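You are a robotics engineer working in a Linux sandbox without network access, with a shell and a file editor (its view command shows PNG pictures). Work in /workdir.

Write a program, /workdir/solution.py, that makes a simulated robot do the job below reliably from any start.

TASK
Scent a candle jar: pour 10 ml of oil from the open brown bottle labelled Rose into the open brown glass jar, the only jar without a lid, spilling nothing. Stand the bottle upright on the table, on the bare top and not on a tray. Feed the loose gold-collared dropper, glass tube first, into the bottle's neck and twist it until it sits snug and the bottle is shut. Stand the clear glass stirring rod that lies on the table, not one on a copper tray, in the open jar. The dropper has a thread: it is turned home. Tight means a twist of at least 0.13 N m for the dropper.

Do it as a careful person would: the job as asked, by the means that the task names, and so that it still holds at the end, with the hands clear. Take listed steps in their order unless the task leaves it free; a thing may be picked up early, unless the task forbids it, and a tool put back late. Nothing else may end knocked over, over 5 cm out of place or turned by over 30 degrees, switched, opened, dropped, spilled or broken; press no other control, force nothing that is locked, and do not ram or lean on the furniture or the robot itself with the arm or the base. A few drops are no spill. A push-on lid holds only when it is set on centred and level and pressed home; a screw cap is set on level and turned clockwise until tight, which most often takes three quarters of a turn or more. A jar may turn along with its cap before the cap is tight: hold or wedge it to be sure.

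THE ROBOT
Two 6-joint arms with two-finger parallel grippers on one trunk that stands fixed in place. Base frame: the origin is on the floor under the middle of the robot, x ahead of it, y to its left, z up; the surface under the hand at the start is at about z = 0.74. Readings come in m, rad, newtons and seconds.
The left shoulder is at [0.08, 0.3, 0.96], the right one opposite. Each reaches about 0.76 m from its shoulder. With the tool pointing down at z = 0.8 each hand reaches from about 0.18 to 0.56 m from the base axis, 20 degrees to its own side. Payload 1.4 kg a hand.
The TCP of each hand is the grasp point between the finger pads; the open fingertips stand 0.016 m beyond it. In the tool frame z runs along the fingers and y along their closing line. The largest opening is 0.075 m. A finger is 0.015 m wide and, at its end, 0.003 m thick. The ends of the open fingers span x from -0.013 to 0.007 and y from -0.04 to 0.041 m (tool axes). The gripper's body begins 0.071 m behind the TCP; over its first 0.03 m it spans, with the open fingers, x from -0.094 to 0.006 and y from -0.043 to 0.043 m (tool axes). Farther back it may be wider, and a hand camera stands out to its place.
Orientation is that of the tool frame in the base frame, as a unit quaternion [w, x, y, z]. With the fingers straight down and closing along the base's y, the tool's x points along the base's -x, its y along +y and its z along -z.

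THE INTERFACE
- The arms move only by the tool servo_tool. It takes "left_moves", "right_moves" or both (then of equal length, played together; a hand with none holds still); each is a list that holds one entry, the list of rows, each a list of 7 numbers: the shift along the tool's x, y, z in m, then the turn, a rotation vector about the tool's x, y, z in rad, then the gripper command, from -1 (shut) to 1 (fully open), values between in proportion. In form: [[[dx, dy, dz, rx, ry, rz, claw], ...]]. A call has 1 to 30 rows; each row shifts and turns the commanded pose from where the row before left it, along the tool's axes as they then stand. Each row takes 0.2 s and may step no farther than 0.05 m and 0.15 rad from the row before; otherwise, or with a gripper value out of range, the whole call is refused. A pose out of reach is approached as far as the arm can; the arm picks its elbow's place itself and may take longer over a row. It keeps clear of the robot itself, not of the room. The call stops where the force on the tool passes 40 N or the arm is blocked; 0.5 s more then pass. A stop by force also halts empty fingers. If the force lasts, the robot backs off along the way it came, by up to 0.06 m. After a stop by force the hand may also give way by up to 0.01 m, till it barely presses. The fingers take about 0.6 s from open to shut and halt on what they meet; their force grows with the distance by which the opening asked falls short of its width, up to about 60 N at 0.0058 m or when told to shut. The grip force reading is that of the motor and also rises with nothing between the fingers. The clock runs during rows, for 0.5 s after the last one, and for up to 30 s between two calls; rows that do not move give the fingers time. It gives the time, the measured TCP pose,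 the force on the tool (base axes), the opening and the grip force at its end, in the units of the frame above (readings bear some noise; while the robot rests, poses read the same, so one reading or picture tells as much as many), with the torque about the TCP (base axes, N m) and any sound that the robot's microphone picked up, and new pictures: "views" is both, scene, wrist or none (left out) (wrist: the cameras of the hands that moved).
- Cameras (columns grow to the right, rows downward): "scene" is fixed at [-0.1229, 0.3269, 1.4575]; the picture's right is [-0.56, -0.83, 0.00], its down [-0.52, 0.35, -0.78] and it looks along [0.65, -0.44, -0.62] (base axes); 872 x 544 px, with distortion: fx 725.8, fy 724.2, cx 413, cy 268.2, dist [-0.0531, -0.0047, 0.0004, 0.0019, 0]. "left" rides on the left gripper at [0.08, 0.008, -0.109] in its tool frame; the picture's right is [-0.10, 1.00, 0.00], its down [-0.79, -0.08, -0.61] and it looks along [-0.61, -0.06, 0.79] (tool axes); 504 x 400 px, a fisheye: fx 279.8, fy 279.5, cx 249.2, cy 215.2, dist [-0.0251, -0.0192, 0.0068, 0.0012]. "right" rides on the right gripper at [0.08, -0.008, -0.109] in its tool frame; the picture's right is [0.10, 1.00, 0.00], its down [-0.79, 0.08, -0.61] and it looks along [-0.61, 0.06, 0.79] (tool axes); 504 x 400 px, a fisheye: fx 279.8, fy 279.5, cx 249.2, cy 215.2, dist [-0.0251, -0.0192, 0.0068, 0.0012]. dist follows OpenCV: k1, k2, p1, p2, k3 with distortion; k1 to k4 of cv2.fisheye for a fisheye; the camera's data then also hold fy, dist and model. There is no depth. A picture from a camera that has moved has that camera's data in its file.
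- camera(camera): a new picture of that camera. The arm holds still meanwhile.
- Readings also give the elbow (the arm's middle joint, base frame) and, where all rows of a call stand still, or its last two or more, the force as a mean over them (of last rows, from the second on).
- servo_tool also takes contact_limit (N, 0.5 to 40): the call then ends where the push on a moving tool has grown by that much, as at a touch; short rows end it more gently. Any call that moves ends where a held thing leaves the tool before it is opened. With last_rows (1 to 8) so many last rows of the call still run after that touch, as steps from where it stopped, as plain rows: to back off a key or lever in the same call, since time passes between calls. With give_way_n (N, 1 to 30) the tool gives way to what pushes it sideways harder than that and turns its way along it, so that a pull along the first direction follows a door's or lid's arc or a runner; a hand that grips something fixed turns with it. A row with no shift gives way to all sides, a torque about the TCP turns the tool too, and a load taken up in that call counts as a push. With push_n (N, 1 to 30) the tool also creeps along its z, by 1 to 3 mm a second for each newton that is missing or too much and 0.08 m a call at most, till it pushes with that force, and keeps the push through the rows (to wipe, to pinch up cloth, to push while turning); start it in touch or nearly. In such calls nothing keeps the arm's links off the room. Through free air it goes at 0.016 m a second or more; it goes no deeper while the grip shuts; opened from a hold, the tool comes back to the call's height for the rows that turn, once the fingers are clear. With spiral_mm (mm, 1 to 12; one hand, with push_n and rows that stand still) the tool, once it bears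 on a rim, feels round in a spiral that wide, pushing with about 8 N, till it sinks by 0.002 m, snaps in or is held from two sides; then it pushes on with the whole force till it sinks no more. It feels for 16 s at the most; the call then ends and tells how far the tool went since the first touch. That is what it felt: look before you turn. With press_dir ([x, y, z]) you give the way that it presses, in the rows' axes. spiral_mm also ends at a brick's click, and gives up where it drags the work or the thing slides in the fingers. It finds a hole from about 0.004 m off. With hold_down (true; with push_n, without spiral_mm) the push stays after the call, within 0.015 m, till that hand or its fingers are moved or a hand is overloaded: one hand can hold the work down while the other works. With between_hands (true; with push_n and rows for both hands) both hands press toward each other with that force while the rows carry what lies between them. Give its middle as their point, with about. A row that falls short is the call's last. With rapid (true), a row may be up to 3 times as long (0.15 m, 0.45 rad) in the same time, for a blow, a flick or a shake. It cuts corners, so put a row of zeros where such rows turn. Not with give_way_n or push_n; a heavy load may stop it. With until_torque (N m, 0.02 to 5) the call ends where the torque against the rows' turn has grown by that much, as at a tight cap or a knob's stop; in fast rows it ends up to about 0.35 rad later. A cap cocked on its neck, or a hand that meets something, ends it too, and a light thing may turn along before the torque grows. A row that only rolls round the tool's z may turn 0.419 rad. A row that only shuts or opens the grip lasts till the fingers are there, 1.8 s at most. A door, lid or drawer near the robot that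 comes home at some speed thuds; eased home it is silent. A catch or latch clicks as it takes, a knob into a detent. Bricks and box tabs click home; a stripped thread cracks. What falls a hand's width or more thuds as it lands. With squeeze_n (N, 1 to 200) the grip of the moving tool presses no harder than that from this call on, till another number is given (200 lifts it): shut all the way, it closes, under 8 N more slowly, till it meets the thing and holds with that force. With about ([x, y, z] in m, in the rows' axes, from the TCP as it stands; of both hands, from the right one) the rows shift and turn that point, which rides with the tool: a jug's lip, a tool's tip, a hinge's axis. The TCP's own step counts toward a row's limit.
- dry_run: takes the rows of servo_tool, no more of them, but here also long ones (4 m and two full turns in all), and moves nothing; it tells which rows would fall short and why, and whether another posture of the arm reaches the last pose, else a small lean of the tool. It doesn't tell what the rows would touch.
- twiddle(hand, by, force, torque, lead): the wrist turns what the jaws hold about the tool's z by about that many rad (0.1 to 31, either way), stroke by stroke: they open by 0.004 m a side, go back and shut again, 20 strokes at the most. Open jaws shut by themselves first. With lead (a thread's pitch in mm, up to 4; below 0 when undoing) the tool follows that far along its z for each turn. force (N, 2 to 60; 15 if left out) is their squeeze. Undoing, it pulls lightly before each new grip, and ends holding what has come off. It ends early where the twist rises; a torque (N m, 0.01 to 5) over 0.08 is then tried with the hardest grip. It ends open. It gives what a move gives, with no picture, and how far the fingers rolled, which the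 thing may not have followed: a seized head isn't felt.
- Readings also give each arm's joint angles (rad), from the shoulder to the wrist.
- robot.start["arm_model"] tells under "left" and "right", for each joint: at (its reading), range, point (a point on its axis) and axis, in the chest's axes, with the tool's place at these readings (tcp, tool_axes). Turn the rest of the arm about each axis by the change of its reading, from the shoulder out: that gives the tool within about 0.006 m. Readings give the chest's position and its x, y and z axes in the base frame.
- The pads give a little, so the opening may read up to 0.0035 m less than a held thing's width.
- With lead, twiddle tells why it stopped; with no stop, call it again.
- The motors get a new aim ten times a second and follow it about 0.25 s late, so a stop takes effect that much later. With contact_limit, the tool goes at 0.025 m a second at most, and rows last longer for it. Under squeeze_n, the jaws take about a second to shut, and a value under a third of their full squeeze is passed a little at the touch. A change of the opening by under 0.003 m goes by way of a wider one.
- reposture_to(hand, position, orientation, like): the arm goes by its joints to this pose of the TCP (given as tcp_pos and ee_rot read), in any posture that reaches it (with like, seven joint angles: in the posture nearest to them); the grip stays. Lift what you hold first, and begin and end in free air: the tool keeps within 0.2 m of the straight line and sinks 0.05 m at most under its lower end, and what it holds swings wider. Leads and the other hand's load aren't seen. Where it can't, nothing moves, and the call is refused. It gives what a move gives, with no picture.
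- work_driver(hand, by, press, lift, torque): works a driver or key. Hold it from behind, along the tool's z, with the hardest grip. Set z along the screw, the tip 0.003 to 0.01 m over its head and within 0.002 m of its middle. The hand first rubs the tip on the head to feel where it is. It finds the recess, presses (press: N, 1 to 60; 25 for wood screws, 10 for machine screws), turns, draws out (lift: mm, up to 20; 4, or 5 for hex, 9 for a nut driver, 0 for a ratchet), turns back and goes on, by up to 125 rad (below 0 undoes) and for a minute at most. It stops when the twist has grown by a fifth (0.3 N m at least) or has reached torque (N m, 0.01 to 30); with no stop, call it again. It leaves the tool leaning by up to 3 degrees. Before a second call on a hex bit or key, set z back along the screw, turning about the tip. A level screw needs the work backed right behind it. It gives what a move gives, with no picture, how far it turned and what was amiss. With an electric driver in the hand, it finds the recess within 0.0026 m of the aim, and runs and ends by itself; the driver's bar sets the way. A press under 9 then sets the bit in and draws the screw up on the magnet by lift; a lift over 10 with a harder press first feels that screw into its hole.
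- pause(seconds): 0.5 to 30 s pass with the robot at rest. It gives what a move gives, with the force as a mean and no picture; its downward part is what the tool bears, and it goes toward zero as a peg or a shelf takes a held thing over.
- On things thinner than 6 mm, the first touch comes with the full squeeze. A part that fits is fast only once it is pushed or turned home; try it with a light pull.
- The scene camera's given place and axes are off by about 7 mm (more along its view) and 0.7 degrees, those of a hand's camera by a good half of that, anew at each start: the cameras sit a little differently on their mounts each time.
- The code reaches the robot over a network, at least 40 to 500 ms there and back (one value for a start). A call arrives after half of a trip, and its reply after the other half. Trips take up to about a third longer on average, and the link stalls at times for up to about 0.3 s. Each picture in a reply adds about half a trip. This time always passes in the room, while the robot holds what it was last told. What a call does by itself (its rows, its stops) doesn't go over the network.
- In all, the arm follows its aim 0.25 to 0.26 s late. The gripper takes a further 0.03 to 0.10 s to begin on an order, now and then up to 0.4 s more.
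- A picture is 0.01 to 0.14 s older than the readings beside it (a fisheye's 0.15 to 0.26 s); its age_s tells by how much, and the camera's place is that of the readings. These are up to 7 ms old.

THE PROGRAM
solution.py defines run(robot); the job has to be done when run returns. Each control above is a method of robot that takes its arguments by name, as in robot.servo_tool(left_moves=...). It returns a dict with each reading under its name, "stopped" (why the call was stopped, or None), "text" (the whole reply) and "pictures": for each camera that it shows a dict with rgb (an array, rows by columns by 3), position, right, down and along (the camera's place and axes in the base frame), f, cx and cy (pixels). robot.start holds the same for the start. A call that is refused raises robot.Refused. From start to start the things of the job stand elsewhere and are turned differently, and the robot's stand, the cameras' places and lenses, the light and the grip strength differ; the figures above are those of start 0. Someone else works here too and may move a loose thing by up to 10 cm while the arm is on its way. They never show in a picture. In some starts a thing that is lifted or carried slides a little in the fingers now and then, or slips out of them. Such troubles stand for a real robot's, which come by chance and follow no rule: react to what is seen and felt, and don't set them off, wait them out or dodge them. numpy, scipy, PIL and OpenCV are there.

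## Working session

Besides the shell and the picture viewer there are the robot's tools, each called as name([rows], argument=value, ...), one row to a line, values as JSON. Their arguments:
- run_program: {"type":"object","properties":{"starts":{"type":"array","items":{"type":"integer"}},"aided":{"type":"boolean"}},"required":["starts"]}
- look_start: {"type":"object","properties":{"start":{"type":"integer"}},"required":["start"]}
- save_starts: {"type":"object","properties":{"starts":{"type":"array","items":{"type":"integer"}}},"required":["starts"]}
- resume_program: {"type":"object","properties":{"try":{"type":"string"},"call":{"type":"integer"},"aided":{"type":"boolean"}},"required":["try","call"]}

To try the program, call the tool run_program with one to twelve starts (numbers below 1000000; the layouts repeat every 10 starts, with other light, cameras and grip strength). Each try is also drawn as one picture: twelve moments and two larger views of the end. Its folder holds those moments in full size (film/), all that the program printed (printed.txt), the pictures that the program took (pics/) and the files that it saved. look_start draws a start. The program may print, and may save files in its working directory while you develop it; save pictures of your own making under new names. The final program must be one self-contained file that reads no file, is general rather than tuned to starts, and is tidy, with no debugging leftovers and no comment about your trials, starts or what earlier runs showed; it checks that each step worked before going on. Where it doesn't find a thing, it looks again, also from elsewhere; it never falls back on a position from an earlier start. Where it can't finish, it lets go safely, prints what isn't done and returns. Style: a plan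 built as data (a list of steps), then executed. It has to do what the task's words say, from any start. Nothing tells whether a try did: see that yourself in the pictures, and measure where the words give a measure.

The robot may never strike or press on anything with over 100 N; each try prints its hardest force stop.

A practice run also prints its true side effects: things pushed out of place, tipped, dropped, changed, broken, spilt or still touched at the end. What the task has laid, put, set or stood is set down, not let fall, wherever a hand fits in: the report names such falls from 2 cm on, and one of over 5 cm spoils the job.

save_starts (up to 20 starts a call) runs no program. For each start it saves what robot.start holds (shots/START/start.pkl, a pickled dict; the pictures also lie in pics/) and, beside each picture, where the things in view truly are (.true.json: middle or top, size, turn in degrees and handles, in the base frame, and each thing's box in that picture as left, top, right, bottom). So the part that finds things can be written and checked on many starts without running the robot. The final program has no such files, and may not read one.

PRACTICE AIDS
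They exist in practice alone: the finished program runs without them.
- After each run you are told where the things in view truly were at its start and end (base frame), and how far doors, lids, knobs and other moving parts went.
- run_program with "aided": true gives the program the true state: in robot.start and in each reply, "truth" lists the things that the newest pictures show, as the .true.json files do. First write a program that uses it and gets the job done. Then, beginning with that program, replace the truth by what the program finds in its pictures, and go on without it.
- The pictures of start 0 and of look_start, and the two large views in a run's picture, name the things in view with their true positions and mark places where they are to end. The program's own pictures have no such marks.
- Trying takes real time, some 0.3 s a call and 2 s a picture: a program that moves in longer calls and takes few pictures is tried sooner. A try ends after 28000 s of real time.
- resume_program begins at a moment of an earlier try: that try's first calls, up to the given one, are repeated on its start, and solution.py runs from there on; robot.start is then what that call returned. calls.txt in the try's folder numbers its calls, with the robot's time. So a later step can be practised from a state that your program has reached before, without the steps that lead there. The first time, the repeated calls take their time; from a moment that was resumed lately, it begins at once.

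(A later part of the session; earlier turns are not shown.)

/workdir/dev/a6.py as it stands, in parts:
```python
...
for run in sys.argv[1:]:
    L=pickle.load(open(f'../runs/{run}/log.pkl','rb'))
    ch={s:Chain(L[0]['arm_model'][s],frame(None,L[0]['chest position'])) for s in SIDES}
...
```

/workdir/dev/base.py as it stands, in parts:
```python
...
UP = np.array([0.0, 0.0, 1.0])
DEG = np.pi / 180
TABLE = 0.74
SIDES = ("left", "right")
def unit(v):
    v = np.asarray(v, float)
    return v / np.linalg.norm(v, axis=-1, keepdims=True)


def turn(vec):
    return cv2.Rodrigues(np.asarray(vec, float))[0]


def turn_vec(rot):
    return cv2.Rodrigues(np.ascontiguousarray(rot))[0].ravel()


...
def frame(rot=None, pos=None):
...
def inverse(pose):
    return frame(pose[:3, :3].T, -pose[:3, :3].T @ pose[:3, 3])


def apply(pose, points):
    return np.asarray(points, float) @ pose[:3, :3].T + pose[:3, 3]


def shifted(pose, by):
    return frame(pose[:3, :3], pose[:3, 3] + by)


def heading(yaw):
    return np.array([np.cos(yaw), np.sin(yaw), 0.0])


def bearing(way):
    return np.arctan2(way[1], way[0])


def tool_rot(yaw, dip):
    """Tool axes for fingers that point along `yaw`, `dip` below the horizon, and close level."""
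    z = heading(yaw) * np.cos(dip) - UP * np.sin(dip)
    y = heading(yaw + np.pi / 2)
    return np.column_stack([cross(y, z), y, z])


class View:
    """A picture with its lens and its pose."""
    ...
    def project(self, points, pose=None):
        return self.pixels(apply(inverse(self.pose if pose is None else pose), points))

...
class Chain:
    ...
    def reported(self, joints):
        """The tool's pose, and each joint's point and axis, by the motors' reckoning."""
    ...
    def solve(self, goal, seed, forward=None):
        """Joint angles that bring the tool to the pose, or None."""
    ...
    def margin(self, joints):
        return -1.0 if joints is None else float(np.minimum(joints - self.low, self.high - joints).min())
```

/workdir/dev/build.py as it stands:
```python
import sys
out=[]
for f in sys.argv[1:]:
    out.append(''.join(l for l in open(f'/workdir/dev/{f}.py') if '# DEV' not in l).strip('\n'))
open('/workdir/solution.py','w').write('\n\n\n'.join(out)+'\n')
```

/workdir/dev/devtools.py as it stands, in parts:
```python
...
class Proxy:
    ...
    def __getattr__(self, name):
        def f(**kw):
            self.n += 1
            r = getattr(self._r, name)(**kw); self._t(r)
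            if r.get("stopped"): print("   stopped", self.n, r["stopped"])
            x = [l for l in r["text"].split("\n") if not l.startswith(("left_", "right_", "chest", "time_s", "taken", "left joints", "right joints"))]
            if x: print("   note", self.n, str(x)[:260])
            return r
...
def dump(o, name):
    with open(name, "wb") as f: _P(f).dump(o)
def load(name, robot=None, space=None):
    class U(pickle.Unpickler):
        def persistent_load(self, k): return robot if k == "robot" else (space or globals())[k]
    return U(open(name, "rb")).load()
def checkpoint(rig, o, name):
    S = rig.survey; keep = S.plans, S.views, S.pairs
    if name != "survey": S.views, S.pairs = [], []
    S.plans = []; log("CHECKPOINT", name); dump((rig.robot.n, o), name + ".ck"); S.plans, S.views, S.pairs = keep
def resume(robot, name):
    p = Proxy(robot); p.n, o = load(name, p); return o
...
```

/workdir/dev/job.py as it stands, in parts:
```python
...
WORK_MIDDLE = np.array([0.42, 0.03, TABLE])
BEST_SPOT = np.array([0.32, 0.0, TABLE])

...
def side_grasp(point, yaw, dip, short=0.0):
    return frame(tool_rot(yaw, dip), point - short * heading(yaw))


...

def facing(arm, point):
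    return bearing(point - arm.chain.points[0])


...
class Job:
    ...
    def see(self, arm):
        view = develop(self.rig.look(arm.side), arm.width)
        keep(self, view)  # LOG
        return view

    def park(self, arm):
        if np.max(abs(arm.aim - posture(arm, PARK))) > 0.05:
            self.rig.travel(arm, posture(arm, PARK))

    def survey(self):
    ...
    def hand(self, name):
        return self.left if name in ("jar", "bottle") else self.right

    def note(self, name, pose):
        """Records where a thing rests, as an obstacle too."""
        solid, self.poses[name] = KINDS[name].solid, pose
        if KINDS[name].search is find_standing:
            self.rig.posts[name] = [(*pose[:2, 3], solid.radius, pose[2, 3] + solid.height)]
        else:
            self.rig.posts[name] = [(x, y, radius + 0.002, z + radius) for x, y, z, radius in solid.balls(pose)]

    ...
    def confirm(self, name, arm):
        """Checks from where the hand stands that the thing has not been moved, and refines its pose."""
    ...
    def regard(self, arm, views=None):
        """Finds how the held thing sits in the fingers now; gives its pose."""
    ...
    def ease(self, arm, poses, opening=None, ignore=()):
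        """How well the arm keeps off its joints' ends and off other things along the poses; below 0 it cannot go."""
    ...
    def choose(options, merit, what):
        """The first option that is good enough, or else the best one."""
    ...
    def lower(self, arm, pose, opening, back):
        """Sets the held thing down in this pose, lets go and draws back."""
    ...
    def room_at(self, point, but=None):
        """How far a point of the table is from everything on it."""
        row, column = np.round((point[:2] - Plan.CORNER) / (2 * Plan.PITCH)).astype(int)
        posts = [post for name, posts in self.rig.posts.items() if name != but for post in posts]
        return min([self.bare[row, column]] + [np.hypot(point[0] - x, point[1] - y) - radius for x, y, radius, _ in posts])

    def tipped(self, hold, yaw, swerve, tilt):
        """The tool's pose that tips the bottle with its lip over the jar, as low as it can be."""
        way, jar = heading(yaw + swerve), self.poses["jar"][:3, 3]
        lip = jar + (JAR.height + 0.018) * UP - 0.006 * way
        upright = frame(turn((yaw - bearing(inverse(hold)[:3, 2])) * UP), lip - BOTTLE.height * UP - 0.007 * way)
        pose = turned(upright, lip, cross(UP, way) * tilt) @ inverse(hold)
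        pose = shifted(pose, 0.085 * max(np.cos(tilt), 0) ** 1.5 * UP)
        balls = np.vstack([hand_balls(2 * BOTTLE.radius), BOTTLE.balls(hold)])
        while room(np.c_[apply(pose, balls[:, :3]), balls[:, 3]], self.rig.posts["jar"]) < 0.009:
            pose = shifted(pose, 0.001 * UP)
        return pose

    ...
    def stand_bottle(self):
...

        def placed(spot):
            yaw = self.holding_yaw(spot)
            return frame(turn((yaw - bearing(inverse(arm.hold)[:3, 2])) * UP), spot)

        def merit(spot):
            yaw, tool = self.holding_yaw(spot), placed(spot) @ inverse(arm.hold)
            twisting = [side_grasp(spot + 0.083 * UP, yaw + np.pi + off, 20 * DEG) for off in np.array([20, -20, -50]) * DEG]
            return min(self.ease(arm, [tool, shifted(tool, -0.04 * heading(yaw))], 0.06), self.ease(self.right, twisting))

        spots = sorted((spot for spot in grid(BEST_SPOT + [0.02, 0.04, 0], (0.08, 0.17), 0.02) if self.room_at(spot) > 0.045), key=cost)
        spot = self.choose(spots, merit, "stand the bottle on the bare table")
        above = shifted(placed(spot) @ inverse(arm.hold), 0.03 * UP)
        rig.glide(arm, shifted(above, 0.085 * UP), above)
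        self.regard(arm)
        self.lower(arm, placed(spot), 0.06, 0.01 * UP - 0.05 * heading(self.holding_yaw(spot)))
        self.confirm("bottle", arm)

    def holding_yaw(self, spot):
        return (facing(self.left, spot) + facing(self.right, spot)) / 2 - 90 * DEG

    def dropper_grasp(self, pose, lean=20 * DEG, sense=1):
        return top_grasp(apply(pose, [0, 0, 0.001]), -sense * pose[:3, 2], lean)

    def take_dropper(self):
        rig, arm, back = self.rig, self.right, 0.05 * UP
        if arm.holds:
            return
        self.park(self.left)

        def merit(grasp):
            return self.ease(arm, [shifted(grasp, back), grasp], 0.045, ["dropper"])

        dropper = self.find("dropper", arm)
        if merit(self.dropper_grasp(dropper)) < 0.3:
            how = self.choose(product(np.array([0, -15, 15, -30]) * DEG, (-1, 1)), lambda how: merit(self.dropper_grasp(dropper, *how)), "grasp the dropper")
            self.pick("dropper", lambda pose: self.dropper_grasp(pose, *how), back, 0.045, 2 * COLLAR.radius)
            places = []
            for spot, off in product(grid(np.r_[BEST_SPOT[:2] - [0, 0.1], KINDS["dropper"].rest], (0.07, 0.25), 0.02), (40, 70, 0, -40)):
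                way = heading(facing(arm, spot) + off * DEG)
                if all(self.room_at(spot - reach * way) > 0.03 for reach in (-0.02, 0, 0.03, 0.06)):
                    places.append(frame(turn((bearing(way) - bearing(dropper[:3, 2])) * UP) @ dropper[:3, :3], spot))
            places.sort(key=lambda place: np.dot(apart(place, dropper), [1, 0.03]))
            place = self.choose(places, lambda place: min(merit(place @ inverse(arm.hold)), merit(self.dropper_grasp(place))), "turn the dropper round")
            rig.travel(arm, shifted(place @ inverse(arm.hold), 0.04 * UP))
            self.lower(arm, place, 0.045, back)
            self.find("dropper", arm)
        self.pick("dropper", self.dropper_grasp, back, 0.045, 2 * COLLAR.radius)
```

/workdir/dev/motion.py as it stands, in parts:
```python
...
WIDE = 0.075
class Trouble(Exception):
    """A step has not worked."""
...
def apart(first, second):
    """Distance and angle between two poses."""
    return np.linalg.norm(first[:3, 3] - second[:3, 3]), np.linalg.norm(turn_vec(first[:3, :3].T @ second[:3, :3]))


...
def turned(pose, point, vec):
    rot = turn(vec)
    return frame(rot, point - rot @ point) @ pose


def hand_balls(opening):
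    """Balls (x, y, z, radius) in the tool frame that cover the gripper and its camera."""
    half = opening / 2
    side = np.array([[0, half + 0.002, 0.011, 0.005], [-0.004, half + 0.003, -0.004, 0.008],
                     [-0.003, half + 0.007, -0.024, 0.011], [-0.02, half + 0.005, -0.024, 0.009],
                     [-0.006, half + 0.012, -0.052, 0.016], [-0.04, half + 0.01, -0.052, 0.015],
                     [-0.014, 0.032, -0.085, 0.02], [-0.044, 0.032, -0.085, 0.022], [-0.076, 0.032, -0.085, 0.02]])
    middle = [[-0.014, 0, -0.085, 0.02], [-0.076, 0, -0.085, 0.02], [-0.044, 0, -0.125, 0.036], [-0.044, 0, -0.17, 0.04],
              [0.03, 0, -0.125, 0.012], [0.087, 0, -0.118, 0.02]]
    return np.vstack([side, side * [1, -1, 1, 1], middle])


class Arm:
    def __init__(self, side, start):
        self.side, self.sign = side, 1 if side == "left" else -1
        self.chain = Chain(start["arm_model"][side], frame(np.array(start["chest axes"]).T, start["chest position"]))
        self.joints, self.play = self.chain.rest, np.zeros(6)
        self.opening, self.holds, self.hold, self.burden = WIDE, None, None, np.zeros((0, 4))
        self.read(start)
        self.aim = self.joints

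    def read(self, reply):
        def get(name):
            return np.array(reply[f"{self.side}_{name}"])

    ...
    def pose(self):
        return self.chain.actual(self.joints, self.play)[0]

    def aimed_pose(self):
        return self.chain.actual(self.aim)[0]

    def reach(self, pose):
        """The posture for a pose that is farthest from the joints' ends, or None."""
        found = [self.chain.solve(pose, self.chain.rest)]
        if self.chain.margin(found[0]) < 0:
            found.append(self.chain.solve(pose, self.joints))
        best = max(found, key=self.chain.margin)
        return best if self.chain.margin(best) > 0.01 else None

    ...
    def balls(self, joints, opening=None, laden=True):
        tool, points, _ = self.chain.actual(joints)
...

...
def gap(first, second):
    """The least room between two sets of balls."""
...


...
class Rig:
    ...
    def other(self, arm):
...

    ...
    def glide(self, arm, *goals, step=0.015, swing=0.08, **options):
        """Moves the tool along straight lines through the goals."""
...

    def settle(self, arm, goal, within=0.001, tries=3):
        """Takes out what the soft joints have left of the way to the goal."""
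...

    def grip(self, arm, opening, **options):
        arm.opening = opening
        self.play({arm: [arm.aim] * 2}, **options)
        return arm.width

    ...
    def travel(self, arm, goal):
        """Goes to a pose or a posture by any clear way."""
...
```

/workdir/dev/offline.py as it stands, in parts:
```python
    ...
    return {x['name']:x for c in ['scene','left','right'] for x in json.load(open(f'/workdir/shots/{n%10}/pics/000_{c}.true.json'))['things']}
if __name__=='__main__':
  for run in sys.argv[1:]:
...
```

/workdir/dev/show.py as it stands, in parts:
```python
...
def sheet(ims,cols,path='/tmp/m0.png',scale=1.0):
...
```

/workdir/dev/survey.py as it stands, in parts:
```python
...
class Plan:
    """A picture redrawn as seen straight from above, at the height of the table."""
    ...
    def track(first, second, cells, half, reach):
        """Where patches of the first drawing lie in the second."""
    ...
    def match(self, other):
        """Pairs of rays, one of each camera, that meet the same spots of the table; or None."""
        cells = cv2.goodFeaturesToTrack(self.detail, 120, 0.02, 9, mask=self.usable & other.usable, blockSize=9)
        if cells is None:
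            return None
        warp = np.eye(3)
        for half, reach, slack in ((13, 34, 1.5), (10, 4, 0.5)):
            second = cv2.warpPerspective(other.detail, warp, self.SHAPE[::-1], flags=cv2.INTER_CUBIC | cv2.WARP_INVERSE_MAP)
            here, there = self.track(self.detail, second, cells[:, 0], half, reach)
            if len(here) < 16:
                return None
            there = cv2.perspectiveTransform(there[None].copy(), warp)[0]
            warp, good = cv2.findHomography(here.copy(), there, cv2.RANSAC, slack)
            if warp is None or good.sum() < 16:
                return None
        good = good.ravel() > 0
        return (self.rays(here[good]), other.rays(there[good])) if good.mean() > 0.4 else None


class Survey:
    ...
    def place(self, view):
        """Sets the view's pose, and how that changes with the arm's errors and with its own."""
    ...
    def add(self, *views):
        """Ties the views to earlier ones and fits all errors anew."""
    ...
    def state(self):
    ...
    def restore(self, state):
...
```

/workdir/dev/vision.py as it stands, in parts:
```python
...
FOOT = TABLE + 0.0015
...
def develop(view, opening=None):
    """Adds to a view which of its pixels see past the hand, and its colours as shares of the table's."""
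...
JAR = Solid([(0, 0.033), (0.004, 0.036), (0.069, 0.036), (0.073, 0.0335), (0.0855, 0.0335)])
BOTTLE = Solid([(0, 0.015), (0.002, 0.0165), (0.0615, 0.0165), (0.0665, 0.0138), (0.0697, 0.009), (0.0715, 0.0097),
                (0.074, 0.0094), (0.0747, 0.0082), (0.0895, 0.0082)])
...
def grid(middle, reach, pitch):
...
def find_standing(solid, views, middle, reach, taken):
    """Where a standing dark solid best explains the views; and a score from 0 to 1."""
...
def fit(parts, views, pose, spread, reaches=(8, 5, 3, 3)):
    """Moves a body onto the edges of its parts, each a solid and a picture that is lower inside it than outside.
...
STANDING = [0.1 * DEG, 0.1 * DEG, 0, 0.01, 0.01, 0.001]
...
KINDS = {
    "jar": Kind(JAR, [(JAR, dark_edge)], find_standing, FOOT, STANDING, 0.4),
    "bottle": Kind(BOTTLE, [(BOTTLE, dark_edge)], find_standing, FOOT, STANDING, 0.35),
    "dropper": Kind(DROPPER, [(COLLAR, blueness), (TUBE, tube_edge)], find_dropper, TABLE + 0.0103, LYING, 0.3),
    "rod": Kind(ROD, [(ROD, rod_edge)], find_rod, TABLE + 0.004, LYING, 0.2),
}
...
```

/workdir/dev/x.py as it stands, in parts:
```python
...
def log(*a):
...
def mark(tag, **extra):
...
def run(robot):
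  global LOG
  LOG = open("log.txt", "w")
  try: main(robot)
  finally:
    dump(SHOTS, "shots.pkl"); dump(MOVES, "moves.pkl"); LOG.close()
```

```bash
cd /workdir/dev; export OMP_NUM_THREADS=1; python3 - <<'E'
from vt import *
n,J=load('../runs/011_start3/survey.ck'); M=load('../runs/011_start3/moves.pkl')
b=J.right.balls(M[-1]['right'][1],0.02); print(b[np.argsort(b[:24,0]-b[:24,3])[:2]], b[24:])
V=J.rig.survey.views; ims=[]
for i,k in ((13,14),(14,13),(11,12)):
    v,o=V[i],V[k]; B=hand_balls(0.075); c=v.project(apply(o.tool,[-0.02,0,-0.06])); z=-5.0; A=np.array([[z,0,240-z*c[0]],[0,z,240-z*c[1]]])
    ims.append(cv2.warpAffine((255*(v.rgb/255)**0.6).astype(np.uint8),A,(480,480),flags=cv2.INTER_CUBIC))
ims=[]
for s in (0,3,7,12):
  st=pickle.load(open(f'/workdir/shots/{s}/start.pkl','rb')); v=View(st['pictures']['scene'])
  for side in SIDES:
    t=Arm(side,st).reading; c=v.project(apply(t,[-0.02,0,-0.05])); d=np.linalg.norm(t[:3,3]-v.pose[:3,3]); z=2.0*1000*d/v.focal[0]
    A=np.array([[z,0,200-z*c[0]],[0,z,200-z*c[1]]]); im=cv2.warpAffine((255*(v.rgb/255)**0.6).astype(np.uint8),A,(400,400),flags=cv2.INTER_CUBIC)
    ims.append((abs(unit(t[:3,3]-v.pose[:3,3])@t[:3,1]),im,v,t,A,z,d))
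ims.sort(key=lambda x:-x[0]); out=[]
for _,im,v,t,A,z,d in ims[:3]:
    for q in hand_balls(0.075): cv2.circle(im,tuple((A@[*v.project(apply(t,q[:3])),1]).astype(int).tolist()),int(q[3]*2000),(0,255,0),1)
    out.append(im)
sheet(out,3)
print(os.listdir('../runs/011_start3/film'))
E
grep -E '^(4[3-5]|5[4-6]) ' ../runs/011_start3/calls.txt
```

```text
[[ 0.1926  0.0245  0.8794  0.02  ]
 [ 0.2224 -0.0776  0.8478  0.02  ]] [[ 0.073  -0.2857  0.9591  0.04  ]
 [ 0.0982 -0.2586  1.039   0.04  ]
 [ 0.1233 -0.2315  1.1188  0.04  ]
 [ 0.1484 -0.2044  1.1987  0.04  ]
 [ 0.176  -0.175   1.1503  0.04  ]
 [ 0.2037 -0.1456  1.1018  0.04  ]
 [ 0.2313 -0.1161  1.0534  0.04  ]
 [ 0.2589 -0.0867  1.0049  0.04  ]
 [ 0.2885 -0.0555  0.9329  0.04  ]]
['01_14s.png', '04_63s.png', '10_157s.png', '06_94s.png', '09_139s.png', '00_0s.png', '05_74s.png', '07_107s.png', '08_124s.png', '11_175s.png', '02_29s.png', '03_44s.png']
43 85.0 s servo_tool
44 93.6 s pause
45 97.8 s servo_tool
54 109.3 s servo_tool
55 117.9 s pause
56 122.1 s servo_tool
```

View /tmp/m0.png

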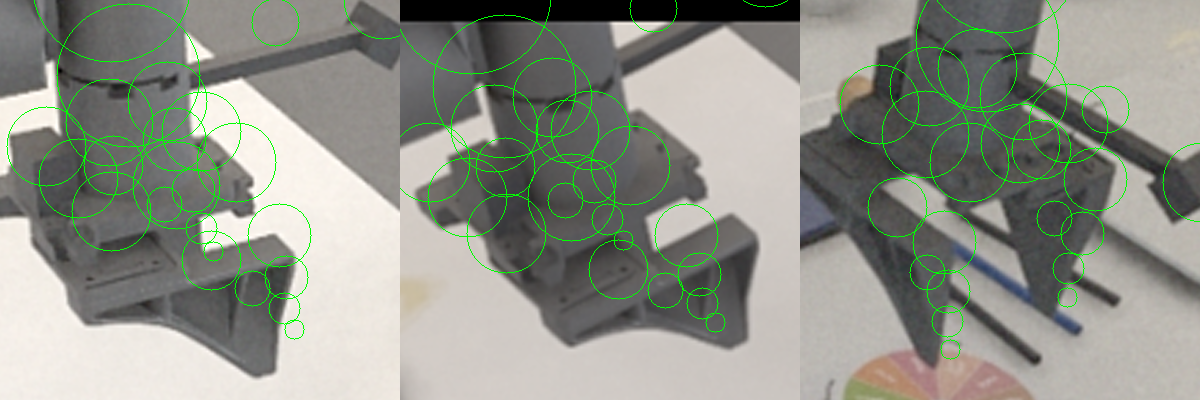

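```bash
cd /workdir/dev; export OMP_NUM_THREADS=1; cat > e8.py <<'E'
import re
def main(robot):
    J = resume(robot, "/workdir/runs/011_start3/stand_bottle.ck"); rig, L, R = J.rig, J.left, J.right
    c = J.poses["bottle"][:3, 3]; D = []
    def dry(a, poses):
        out, p = [], a.chain.reported(a.aim)[0]; Q = []
        for P in poses:
            q = a.chain.solve(P, Q[-1] if Q else a.chain.rest)
            if a.chain.margin(q) < 0.02: break
            Q.append(q); P = a.chain.reported(q)[0]; s = inverse(p) @ P; p = P
            out.append([float(v) for v in (*s[:3, 3], *turn_vec(s[:3, :3]), -0.1)])
        t = rig.robot.dry_run(**{a.side + "_moves": [out]})["text"]; m = re.search(r"row (\d+): ([^;]*)", t)
        if not m: return "ok%d" % len(Q)
        k = int(m[1]) - 1; D.append((m[2], Q[k], L.joints))
        A, B = L.balls(L.joints), R.balls(Q[k], 0.033); G = np.linalg.norm(A[:, None, :3] - B[:, :3], axis=-1) - A[:, 3:] - B[:, 3]
        return k, m[2][-5:], round(1000 * G.min()) if "other" in m[2] else round((B[:24, 0] - B[:24, 3]).min(), 3)
    R.opening = 0.033
    rig.travel(R, side_grasp(c + 0.12 * UP, 80 * DEG, 25 * DEG, 0.07))
    for hd, hh, hb in [(35, 0.04, 0.0), (30, 0.04, 0.004), (26, 0.046, 0.005)]:
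        rig.glide(L, side_grasp(c + hh * UP, -100 * DEG, hd * DEG, hb))
        for td in (15, 20, 26):
            log(hd, td, [dry(R, [side_grasp(c + 0.085 * UP, (80 + s * 4 * k) * DEG, td * DEG, 0.005) for k in range(25)]) for s in (-1, 1)])
    rig.glide(L, side_grasp(c + 0.06 * UP, -100 * DEG, 35 * DEG, 0.06))
    L.opening = 0.033
    rig.travel(L, side_grasp(np.array([0.36, 0.1, 0.86]), 0, 80 * DEG))
    rig.travel(R, side_grasp(np.array([0.375, -0.02, 0.94]), 90 * DEG, 22 * DEG)); R.opening = WIDE; rig.grip(R, WIDE)
    for yaw in (0, -90, 90):
        rig.glide(L, side_grasp(np.array([0.375, 0.14, 0.87]) - 0.02 * heading(yaw * DEG), yaw * DEG, 90 * DEG)) if yaw < 90 else rig.glide(L, side_grasp(np.array([0.36, 0.14, 0.87]), 0, 90 * DEG), side_grasp(np.array([0.36, 0.14, 0.87]), 60 * DEG, 90 * DEG))
        J.see(R); mark("hand")
    J.park(L)
    for y in (0.05, -0.1, -0.2):
        for yaw, dip, z in ((0, 90, 0.76), (-60, 90, 0.76), (40, 110, 0.76), (40, 110, 0.9), (10, 20, 0.83), (10, 68, 0.9)):
            log(y, yaw, dip, z, dry(R, [side_grasp(np.array([0.4 - 0.01 * k, y, z]), yaw * DEG, dip * DEG) for k in range(28)]))
    dump(D, "dry.pkl")
E
python3 build.py base survey motion vision job devtools x e8
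```

```text
(no output)
```

resume_program(try="011_start3", call=71, aided=true)

```text
start 3: the program crashed; ended at 178 s after 37 calls; force stops 0; side effects: none; picture: runs/012_start3/film.png
truly, at the start (base frame, m): dropper bottle middle [0.518, 0.032, 0.787], turned -64.0 degrees; candle jar middle [0.598, 0.045, 0.785], turned -50.0 degrees; white table top [0.58, -0.05, 0.74], turned -90.0 degrees; glass stirring rod middle [0.402, -0.117, 0.744], turned 79.0 degrees; scent wheel chart middle [0.518, 0.308, 0.74], its own corners [[0.581, 0.371, 0.74], [0.455, 0.371, 0.74], [0.455, 0.245, 0.74], [0.581, 0.245, 0.74]], 100% lying open; scent wheel chart middle [0.525, -0.417, 0.74], its own corners [[0.463, -0.353, 0.74], [0.461, -0.479, 0.741], [0.587, -0.481, 0.74], [0.589, -0.355, 0.74]], 100% lying open; fragrance sheet middle [0.589, -0.281, 0.74], its own corners [[0.695, -0.337, 0.74], [0.694, -0.223, 0.74], [0.482, -0.225, 0.74], [0.483, -0.339, 0.74]], 100% lying open; fragrance sheet middle [0.56, 0.439, 0.74], its own corners [[0.667, 0.384, 0.74], [0.665, 0.498, 0.74], [0.453, 0.495, 0.74], [0.455, 0.381, 0.741]], 100% lying open; instruction card middle [0.59, -0.14, 0.74], turned -91.0 degrees; hold button middle [0.497, -0.054, 0.758], slid to -0.0 (shut 0.0, open 0.001); power button middle [0.487, -0.049, 0.758], slid to -0.0 (shut 0.0, open 0.001); unit button middle [0.497, -0.044, 0.758], slid to -0.0 (shut 0.0, open 0.001); pen middle [0.595, -0.498, 0.744], turned -4.0 degrees; probe thermometer middle [0.582, -0.046, 0.749], turned 2.0 degrees; dropper middle [0.404, 0.01, 0.751], turned -90.0 degrees; pen middle [0.603, -0.534, 0.744], turned 1.0 degrees
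truly, at the end (base frame, m): dropper bottle middle [0.32, -0.013, 0.785], turned -125.0 degrees; candle jar middle [0.595, 0.038, 0.785], turned -47.0 degrees; white table top [0.58, -0.05, 0.74], turned -90.0 degrees; glass stirring rod middle [0.402, -0.117, 0.744], turned 79.0 degrees; dropper middle [0.404, 0.01, 0.751], turned -90.0 degrees; power button middle [0.487, -0.049, 0.758], slid to -0.0 (shut 0.0, open 0.001); unit button middle [0.497, -0.044, 0.758], slid to -0.0 (shut 0.0, open 0.001); hold button middle [0.497, -0.054, 0.758], slid to -0.0 (shut 0.0, open 0.001); probe thermometer middle [0.582, -0.046, 0.749], turned 2.0 degrees; wooden wick holder middle [0.579, 0.0, 0.743], turned 1.0 degrees; scent wheel chart middle [0.518, 0.308, 0.74], its own corners [[0.581, 0.371, 0.74], [0.455, 0.371, 0.74], [0.455, 0.245, 0.74], [0.581, 0.245, 0.74]], 100% lying open; copper tray middle [0.583, 0.045, 0.747], turned -89.0 degrees; fragrance sheet middle [0.56, 0.439, 0.74], its own corners [[0.667, 0.384, 0.74], [0.665, 0.498, 0.74], [0.453, 0.495, 0.74], [0.455, 0.381, 0.741]], 100% lying open; instruction card middle [0.59, -0.14, 0.74], turned -91.0 degrees; round-headed scent strip middle [0.644, 0.028, 0.751], turned 43.0 degrees; round-headed scent strip middle [0.645, 0.025, 0.75], turned 41.0 degrees
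truly, parts that move: hold button slides from 0 (shut) to 1 (open) mm: -0 at the start, -0 to -0 on the way, -0 at the end; power button slides from 0 (shut) to 1 (open) mm: -0 at the start, -0 to -0 on the way, -0 at the end; unit button slides from 0 (shut) to 1 (open) mm: -0 at the start, -0 to -0 on the way, -0 at the end
 would meet the robot's body; short by 0.001 m and 0.07 rad; no clear posture reaches the last pose from here; it does with the tool turned by [0.035, -0.175, 0.192] rad 
   note 86 ['every row is in reach']
   note 88 ['every row is in reach']
   note 89 ['every row is in reach']
   note 90 ["right hand would fall short: row 19, 20, 21, 22, 23, 24, 25 (row 19: the arm would meet the robot's body; short by 0.002 m and 0.105 rad; no clear posture reaches the last pose from here; it does with the tool turned by [-0.087, -0.017, -0.244] rad about the
   note 91 ['every row is in reach']
   note 92 ["right hand would fall short: row 16, 17, 18, 19, 20, 21, 22, 23, 24, 25 (row 16: the arm would meet the robot's body; short by 0.001 m and 0.07 rad; no clear posture reaches the last pose from here; it does with the tool turned by [0.035, -0.175, 0.192] rad 
   note 93 ['every row is in reach']
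   note 106 ["right hand would fall short: row 24, 25, 26, 27, 28 (row 24: the arm would meet the robot's body; short by 0.01 m and 0.0 rad; no clear posture reaches the last pose from here)"]
   note 107 ["right hand would fall short: row 19 (row 19: the arm would meet the robot's body; short by 0.007 m and 0.0 rad; no clear posture reaches the last pose from here; it does with the tool turned by [-0.14, 0.209, -0.017] rad about the base axes)"]
Traceback (most recent call last):
  File "solution.py", line 1306, in run
    try: main(robot)
         ~~~~^^^^^^^
  File "solution.py", line 1343, in main
    log(y, yaw, dip, z, dry(R, [side_grasp(np.array([0.4 - 0.01 * k, y, z]), yaw * DEG, dip * DEG) for k in range(28)]))
                        ~~~^^^^^^^^^^^^^^^^^^^^^^^^^^^^^^^^^^^^^^^^^^^^^^^^^^^^^^^^^^^^^^^^^^^^^^^^^^^^^^^^^^^^^^^^^^^^
  File "solution.py", line 1322, in dry
    t = rig.robot.dry_run(**{a.side + "_moves": [out]})["text"]; m = re.search(r"row (\d+): ([^;]*)", t)
        ~~~~~~~~~~~~~~~~~^^^^^^^^^^^^^^^^^^^^^^^^^^^^^^
  File "solution.py", line 1256, in f
    r = getattr(self._r, name)(**kw); self._t(r)
Refused: the rows must be a list of 1 to 30 entries
```

```bash
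cd /workdir/dev; cut -d']' -f2- ../runs/012_start3/log.txt | tr '\n' ';'; OMP_NUM_THREADS=1 python3 - <<'E'
from vt import *
S=load('../runs/012_start3/shots.pkl'); ims=[]
for s,(ax,off) in zip(S,[(0,[0,-0.0165,0]),(1,[-0.09,0,0])]):
    v=s[1]; T=s[3]['hold']['left'][2]; ppm=3.2
    U=np.arange(-0.12,0.12,0.001/ppm); Z=np.arange(-0.2,0.03,0.001/ppm)
    P=apply(T,np.array(off)+Z[:,None,None]*UP+U[None,:,None]*np.eye(3)[ax])
    im=cv2.remap((255*(v.rgb/255)**0.6).astype(np.uint8),v.project(P).astype(np.float32),None,cv2.INTER_CUBIC)
    for u in range(-120,121,20):
        for z in range(-200,31,20): cv2.circle(im,(int((u+120)*ppm),int((z+200)*ppm)),3 if u==0 and z==0 else 1,(255,255,0),-1)
    print(apply(inverse(T),v.pose[:3,3])); ims.append(im)
sheet(ims,2)
E
```

```text
 35 15 (ok25 ok11); 35 20 ((18  body 0.132) ok12); 35 26 ((15  body 0.15) ok13); 30 15 (ok25 ok11); 30 20 ((18  body 0.132) ok12); 30 26 ((15  body 0.15) ok13); 26 15 (ok25 ok11); 26 20 ((18  body 0.132) ok12); 26 26 ((15  body 0.15) ok13); 0.05 0 90 0.76 (23  body 0.063); 0.05 -60 90 0.76 (18  body 0.157);[-0.0322 -0.2991 -0.033 ]
[-0.3217  0.0052 -0.0383]
```

View /tmp/m0.png

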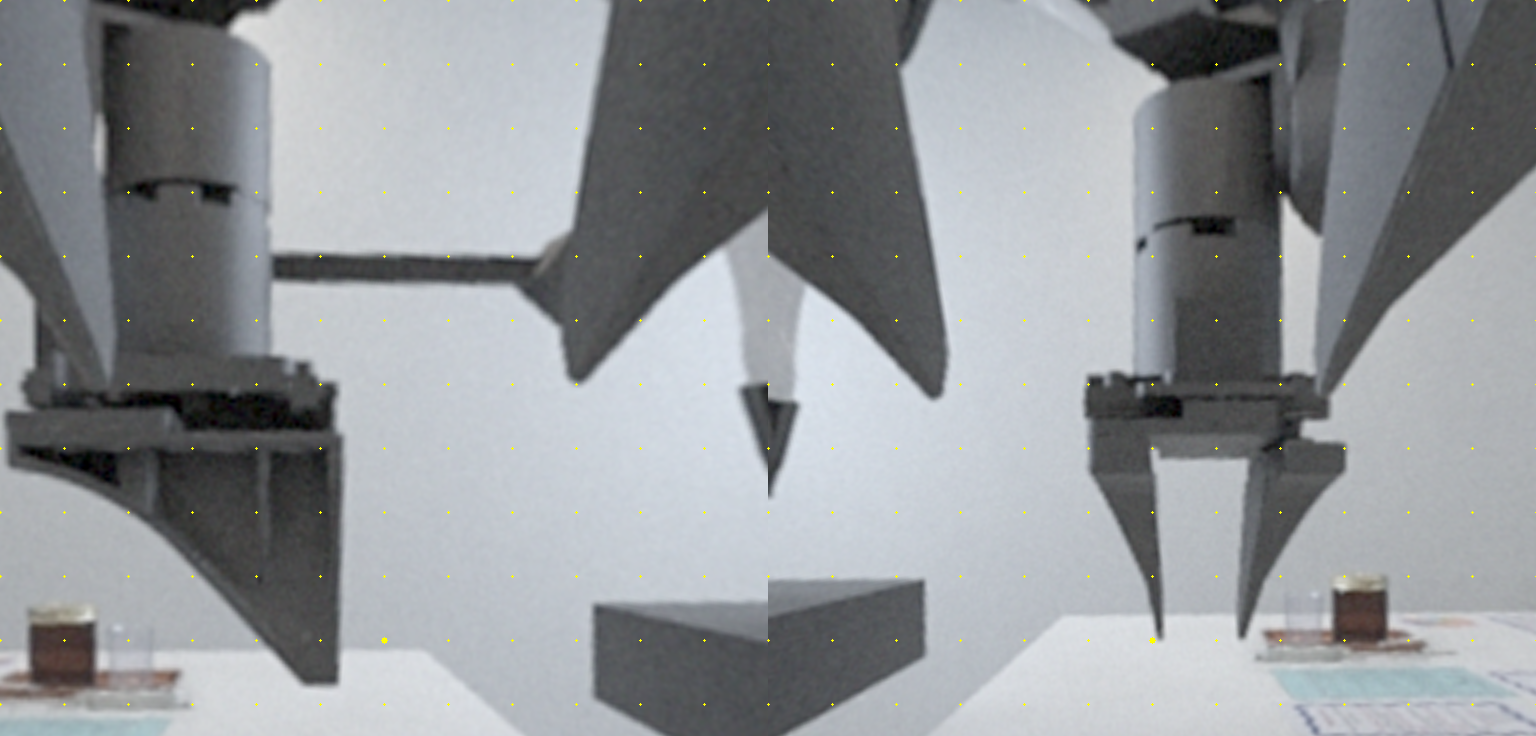

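```bash
cd /workdir/dev; export OMP_NUM_THREADS=1; python3 - <<'E'
s=open('motion.py').read()
a=s.index('    half = opening / 2'); b=s.index('class Arm')
s=s[:a]+'''    finger = np.array([[1, 2, 11.5, 5], [0, 4, 2, 6.5], [-9, 3, 1, 6], [-2, 6, -12, 9], [-18, 5, -12, 8], [-4, 10, -30, 12],
                       [-30, 9, -32, 12], [-7, 14, -55, 17], [-35, 14, -54, 17], [-61, 14, -58, 16], [-87, 5, -63, 13],
                       [-87, 21, -63, 13]]) + [0, 500 * opening, 0, 0]
    body = [[x, y, -79, 16] for x in (-8, -44, -81) for y in (-30, 0, 30)]
    rest = [[-44, 0, -108, 33], [-44, 0, -140, 33], [-44, 0, -175, 36], [5, 0, -117, 12], [30, 0, -117, 12],
            [55, 0, -117, 12], [85, 0, -117, 19]]
    return np.vstack([finger, finger * [1, -1, 1, 1], body, rest]) / 1000


'''+s[b:]
open('motion.py','w').write(s)
s=open('devtools.py').read()
s=s.replace('if x: print','if x and name != "dry_run": print')
open('devtools.py','w').write(s)
E
python3 - <<'E'
from vt import *
n,J=load('../runs/011_start3/survey.ck'); S=J.rig.survey
print([(f"{p[0]}{(S.views[p[0]].side or 's')[0]}{p[1]}{(S.views[p[1]].side or 's')[0]}",len(p[2])) for p in S.pairs if S.views[p[0]].side!=S.views[p[1]].side],len(S.pairs))
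P=[Plan(v) for v in S.views]
print([(i,j,cv2.countNonZero(P[i].usable&P[j].usable),(lambda m:m and len(m[0]))(P[i].match(P[j]))) for i in (13,18,19,20) for j in (10,12,14,15,16,17)])
st=pickle.load(open('/workdir/shots/0/start.pkl','rb')); R=Arm('right',st); L=Arm('left',st)
for c in ([0.32,-0.04],[0.32,0.04],[0.36,0.1],[0.32,0.14],[0.3,0.2]):
    c=np.array(c+[TABLE]); o=[]
    for yaw in (-165,-150,-135,-120,-105,-90):
        q=L.reach(frame(tool_rot((yaw+180)*DEG,133*DEG),c+0.04*UP))
        if q is None: o.append((yaw,None)); continue
        A=L.balls(q,0.031); ok=[]
        for ry in range(-20,131,10):
            r=R.reach(side_grasp(c+0.083*UP,ry*DEG,20*DEG,0.006))
            if r is not None and gap(A,R.balls(r,0.028))>0.006: ok.append(ry)
        o.append((yaw,round(L.chain.margin(q),2),ok[:1]+ok[-1:]))
    print(c[:2],round(facing(L,c)/DEG),o)
A=L.balls(L.reach(side_grasp(c+0.048*UP,-80*DEG,27*DEG,0.009)),0.031)
print([round(1000*gap(A,R.balls(R.reach(side_grasp(c+0.083*UP,ry*DEG,20*DEG,0.007)),0.027))) for ry in range(60,131,10)])
E
```

```text
[('6r0s', 72), ('8r0s', 57), ('10r0s', 69), ('12r0s', 73), ('14r0s', 33), ('15r0s', 17), ('16r0s', 17), ('17r0s', 25)] 39
[(13, 10, 881, None), (13, 12, 828, None), (13, 14, 2388, None), (13, 15, 471, None), (13, 16, 2991, None), (13, 17, 1976, None), (18, 10, 14043, None), (18, 12, 16547, None), (18, 14, 11200, None), (18, 15, 5867, None), (18, 16, 10980, None), (18, 17, 6754, None), (19, 10, 6198, None), (19, 12, 7360, None), (19, 14, 7730, None), (19, 15, 3557, None), (19, 16, 12799, None), (19, 17, 6496, None), (20, 10, 766, None), (20, 12, 744, None), (20, 14, 944, None), (20, 15, 2779, None), (20, 16, 2181, None), (20, 17, 1279, None)]
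[ 0.32 -0.04] -53 [(-165, None), (-150, 0.27, [-20, 100]), (-135, 0.66, [-20, 110]), (-120, 0.42, [-10, 120]), (-105, 0.05, [10, 120]), (-90, None)]
[0.32 0.04] -45 [(-165, 0.05, [-20, 80]), (-150, 0.32, [-20, 100]), (-135, 0.62, [-20, 110]), (-120, 0.68, [-10, 130]), (-105, 0.33, [10, 130]), (-90, None)]
[0.36 0.1 ] -34 [(-165, None), (-150, 0.15, [-20, 100]), (-135, 0.41, [-20, 110]), (-120, 0.72, [-10, 130]), (-105, 0.61, [10, 130]), (-90, 0.24, [20, 130])]
[0.32 0.14] -32 [(-165, 0.14, [-10, 80]), (-150, 0.31, [-10, 100]), (-135, 0.51, [-20, 110]), (-120, 0.77, [-10, 130]), (-105, 0.75, [10, 130]), (-90, 0.41, [20, 130])]
[0.3 0.2] -23 [(-165, 0.23, [10, 80]), (-150, 0.34, [0, 100]), (-135, 0.5, [0, 110]), (-120, 0.69, [-10, 130]), (-105, 0.85, [10, 130]), (-90, 0.63, [20, 130])]
[-1, -1, -1, -1, 0, -1, -1, -1]
```

```bash
cd /workdir/dev; export OMP_NUM_THREADS=1; python3 - <<'E'
from vt import *
n,J=load('../runs/011_start3/survey.ck'); S=J.rig.survey
P={i:Plan(S.views[i]) for i in (18,19,12,16)}; ims=[]
for i,j in ((18,12),(19,16)):
    a,b=P[i],P[j]; cells=cv2.goodFeaturesToTrack(a.detail,120,0.02,9,mask=a.usable&b.usable,blockSize=9)
    h,t=Plan.track(a.detail,b.detail,cells[:,0],13,34); w,g=cv2.findHomography(h.copy(),t.copy(),cv2.RANSAC,1.5) if len(h)>4 else (None,np.zeros(1)); print(len(cells),len(h),g.sum(),np.median((t-h)[g.ravel()>0],0) if g.any() else None)
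    for p,pts in ((a,h),(b,t)):
        im=np.dstack([np.clip(128+600*p.detail,0,255)]*3).astype(np.uint8); im[p.usable==0]//=2
        for c in cells[:,0]: cv2.circle(im,tuple(c.astype(int).tolist()),1,(255,0,0),-1)
        for c in pts: cv2.circle(im,tuple(c.astype(int).tolist()),2,(0,255,0),-1)
        ims.append(im[150:480,200:600])
sheet(ims,4,scale=0.95)
E
```

```text
13 11 11 [ 7.086  10.9792]
12 12 11 [ 5.7759 13.6484]
```

View /tmp/m0.png

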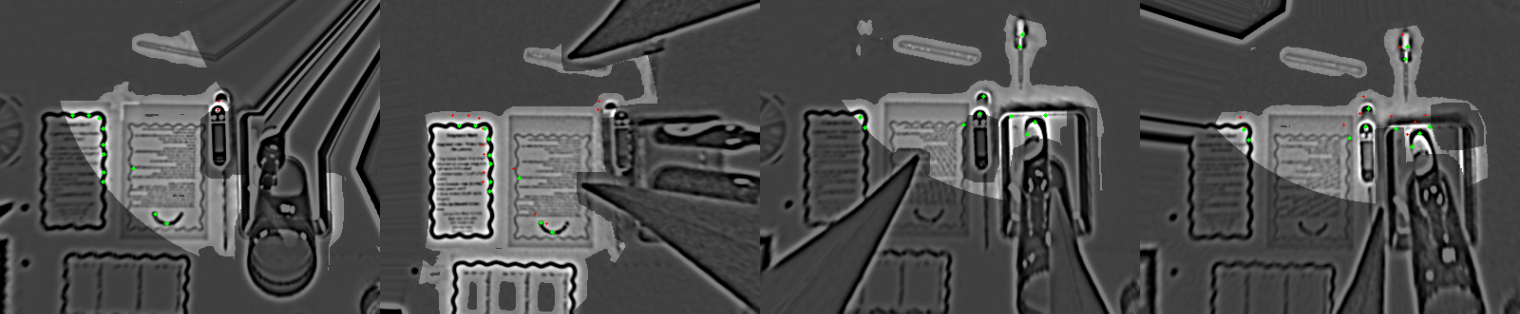

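```bash
cd /workdir/dev; export OMP_NUM_THREADS=1; python3 - <<'E'
s=open('survey.py').read()
s=s.replace("cells = cv2.goodFeaturesToTrack(self.detail, 120, 0.02, 9, mask=self.usable & other.usable, blockSize=9)","cells = cv2.goodFeaturesToTrack(np.tanh(20 * self.detail), 150, 0.01, 8, mask=self.usable & other.usable, blockSize=9)")
open('survey.py','w').write(s)
E
cat > resurvey.py <<'E'
from vt import *
def rebuild(run):
    n,J=load(f'../runs/{run}/'+('survey.ck' if os.path.exists(f'../runs/{run}/survey.ck') else 'cal.ck')); S=J.rig.survey; V=S.views; tips=S.tips
    S.restore(0*S.state()); S.views,S.plans,S.pairs,S.tips=[],[],[],{}
    for k,v in enumerate(V):
        if k==15: S.tips=tips
        S.place(v); S.add(v)
    return J
def report(J):
    S=J.rig.survey; t={}
    for p in S.pairs:
        k=''.join(sorted((S.views[i].side or 's')[0] for i in p[:2])); t.setdefault(k,[]).append(len(p[2]))
    o=[]
    for s in SIDES:
        L=[develop(v,WIDE) for v in S.views if v.side==s][-5:]; j=fit([(JAR,dark_edge)],L,find_standing(JAR,L,[.55,.1,FOOT],0.15,[])[0],STANDING)[0]; o.append(j[:3,3])
    print({k:len(v) for k,v in t.items()},t.get('lr'),(1000*(o[0]-o[1])).round(1),o[0],[round(float(np.sum(((c.errors-c.USUAL)/c.SPREAD)**2))) for c in S.chains.values()])
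if __name__=='__main__':
    for run in sys.argv[1:]: report(rebuild(run))
E
python3 resurvey.py 011_start3 007_start0
```

```text
{'ll': 16, 'rr': 23, 'rs': 9, 'ls': 2, 'lr': 4} [72, 57, 21, 16] [-1.1 -0.5  0.9] [0.6073 0.0606 0.7419] [10, 19]
{'rs': 10, 'll': 16, 'ls': 7, 'rr': 24, 'lr': 4} [129, 129, 94, 91] [-0.4 -0.   0.1] [0.5436 0.101  0.7414] [8, 7]
```

```bash
cd /workdir/dev; export OMP_NUM_THREADS=1; python3 - <<'E'
s=open('job.py').read()
a=s.index('        def placed(spot):'); b=s.index('    def dropper_grasp')
s=s[:a]+'''        def placed(spot):
            return upright(arm.hold, spot, facing(arm, spot) - 15 * DEG)

        def merit(spot):
            yaw, tool = facing(arm, spot) - 80 * DEG, placed(spot) @ inverse(arm.hold)
            twisting = [side_grasp(spot + 0.085 * UP, yaw + off * DEG, 20 * DEG) for off in (225, 190, 160)]
            return min(self.ease(arm, [tool, tool @ frame(None, -0.04 * UP)], 0.06), self.ease(self.right, twisting),
                       self.ease(arm, [steadying_grasp(spot, yaw)], 0.05))

        spots = sorted((spot for spot in grid(BEST_SPOT, (0.06, 0.16), 0.02) if self.room_at(spot) > 0.045), key=cost)
        spot = self.choose(spots, merit, "stand the bottle on the bare table")
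        above = shifted(placed(spot) @ inverse(arm.hold), 0.03 * UP)
        rig.glide(arm, shifted(above, 0.085 * UP), above)
        self.regard(arm)
        self.lower(arm, placed(spot), 0.06, 0.01 * UP - 0.05 * heading(bearing(above[:3, 2])))
        self.confirm("bottle", arm)

'''+s[b:]
s=s.replace("BEST_SPOT = np.array([0.32, 0.0, TABLE])","BEST_SPOT = np.array([0.35, 0.06, TABLE])")
s=s.replace("grid(np.r_[BEST_SPOT[:2] - [0, 0.1], KINDS[\"dropper\"].rest], (0.07, 0.25), 0.02)","grid([BEST_SPOT[0], -0.08, KINDS[\"dropper\"].rest], (0.07, 0.25), 0.02)")
s=s.replace('''def facing(''','''def steadying_grasp(foot, yaw):
    """A low grasp on the bottle with the camera uppermost, which leaves its neck free for the other hand."""
    return frame(tool_rot(yaw + np.pi, 132 * DEG), foot + 0.046 * UP)


def upright(hold, point, yaw):
    """The pose of a held thing that stands upright at the point while the fingers point along `yaw`."""
    return frame(turn((yaw - bearing(inverse(hold)[:3, 2])) * UP), point)


def facing(''')
s=s.replace('''        upright = frame(turn((yaw - bearing(inverse(hold)[:3, 2])) * UP), lip - BOTTLE.height * UP - 0.007 * way)
        pose = turned(upright, lip,''','''        pose = turned(upright(hold, lip - BOTTLE.height * UP - 0.007 * way, yaw), lip,''')
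s+='''
    def sight_dropper(self):
        """Measures the held dropper against the bottle, with both hands' cameras from two sides."""
        views = [self.see(self.right), self.see(self.left)]
        parts, spread = KINDS["bottle"].parts, [0, 0, 0, 0.002, 0.002, 0.001]
        bottle, agreed = fit(parts, views, self.poses["bottle"], spread)
        if agreed < 0.4 or apart(bottle, self.poses["bottle"])[0] > 0.008:
            raise Trouble("the bottle is not where it was")
        self.note("bottle", bottle)
        for view in views:
            off = (bottle - fit(parts, [view], bottle, spread, (3, 3))[0])[:3, 3]
            sight = unit(apply(bottle, 0.05 * UP) - view.pose[:3, 3])
            view.pose = shifted(view.pose, off - sight * (sight @ off))
            log("   off", 1000 * off, agreed)  # LOG
        dropper = self.regard(self.right, views)
        mark("sight", d=dropper, vp=[view.pose for view in views])  # LOG
        T = self.rig.robot.truth; log("sight", 1000 * (apply(dropper, [0, 0, -0.021]) - apply(bottle, 0.045 * UP)), dropper[:2, 2] / DEG, "true", *([1000 * (np.array(T["dropper"]["centre"]) - T["dropper bottle"]["centre"]), T["dropper"].get("tilt")] if T else []))  # LOG
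        return dropper

    def feed(self):
        rig, arm, watcher = self.rig, self.right, self.left
        foot = self.poses["bottle"][:3, 3]
        yaw = facing(arm, foot) + 10 * DEG

        def over(height):
            return upright(arm.hold, self.poses["bottle"][:3, 3] + height * UP, yaw) @ inverse(arm.hold)

        rig.glide(arm, shifted(arm.aimed_pose(), 0.1 * UP))
        rig.travel(arm, over(0.19))
        watcher.opening = WIDE
        rig.travel(watcher, side_grasp(foot + 0.125 * UP, yaw - 100 * DEG, 45 * DEG, 0.115))
        for heights in ((0.172,), (0.168,), (0.155, 0.135, 0.115), (0.104,)):
            for height in heights:
                rig.creep(arm, over(height))
            self.sight_dropper()
'''
open('job.py','w').write(s)
s=open('motion.py').read()
s=s.replace('''    def grip(self''','''    def creep(self, arm, goal, within=0.0007):
        """Goes slowly to a near goal, keeping the lead that the aim has over the tool."""
        self.glide(arm, goal @ inverse(arm.pose()) @ arm.aimed_pose(), step=0.004, swing=0.04)
        self.settle(arm, goal, within)

    def grip(self''')
open('motion.py','w').write(s)
E
cat > e7.py <<'E'
import re
def probe(J):
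    a = J.right
    def dry(poses):
        out, p = [], a.reading
        for P in poses:
            s = inverse(p) @ P; p = P; out.append([float(v) for v in (*s[:3, 3], *turn_vec(s[:3, :3]), -0.1)])
        m = re.search(r"row (\d+): ([^;]*)", J.rig.robot.dry_run(right_moves=[out])["text"])
        return "ok" if not m else (poses[int(m[1]) - 1][:3, 3], m[2][-5:])
    for x, y in ((0.2, 0), (0.25, -0.05), (0.28, -0.05), (0.32, -0.05), (0.25, -0.2)):
        log([dry([side_grasp(np.array([x, y, 0.84 - 0.005 * k]), yaw * DEG, 90 * DEG) for k in range(28)]) for yaw in (-55, 0, 60)])
    for z in (0.77, 0.85, 0.92):
        log([dry([side_grasp(np.array([0.36 - 0.01 * k, -0.02, z]), yaw * DEG, dip * DEG) for k in range(28)]) for yaw, dip in ((-40, 90), (0, 90), (60, 90), (20, 30), (50, 30))])
def main(robot):
    J = Job(Proxy(robot)); rig, L, R = J.rig, J.left, J.right; probe(J)
    for step in ("survey", "take_bottle", "pour", "stand_bottle", "take_dropper", "feed"):
        getattr(J, step)(); checkpoint(rig, J, step)
E
python3 - <<'E'
s=open('/workdir/dev/x.py').read()
s=s.replace("  finally:","  except Exception as e:\n    import traceback; traceback.print_exc(file=LOG); print('EXC', repr(e))\n  finally:")
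open('/workdir/dev/x.py','w').write(s)
E
python3 build.py base survey motion vision job devtools x e7
```

```text
(no output)
```

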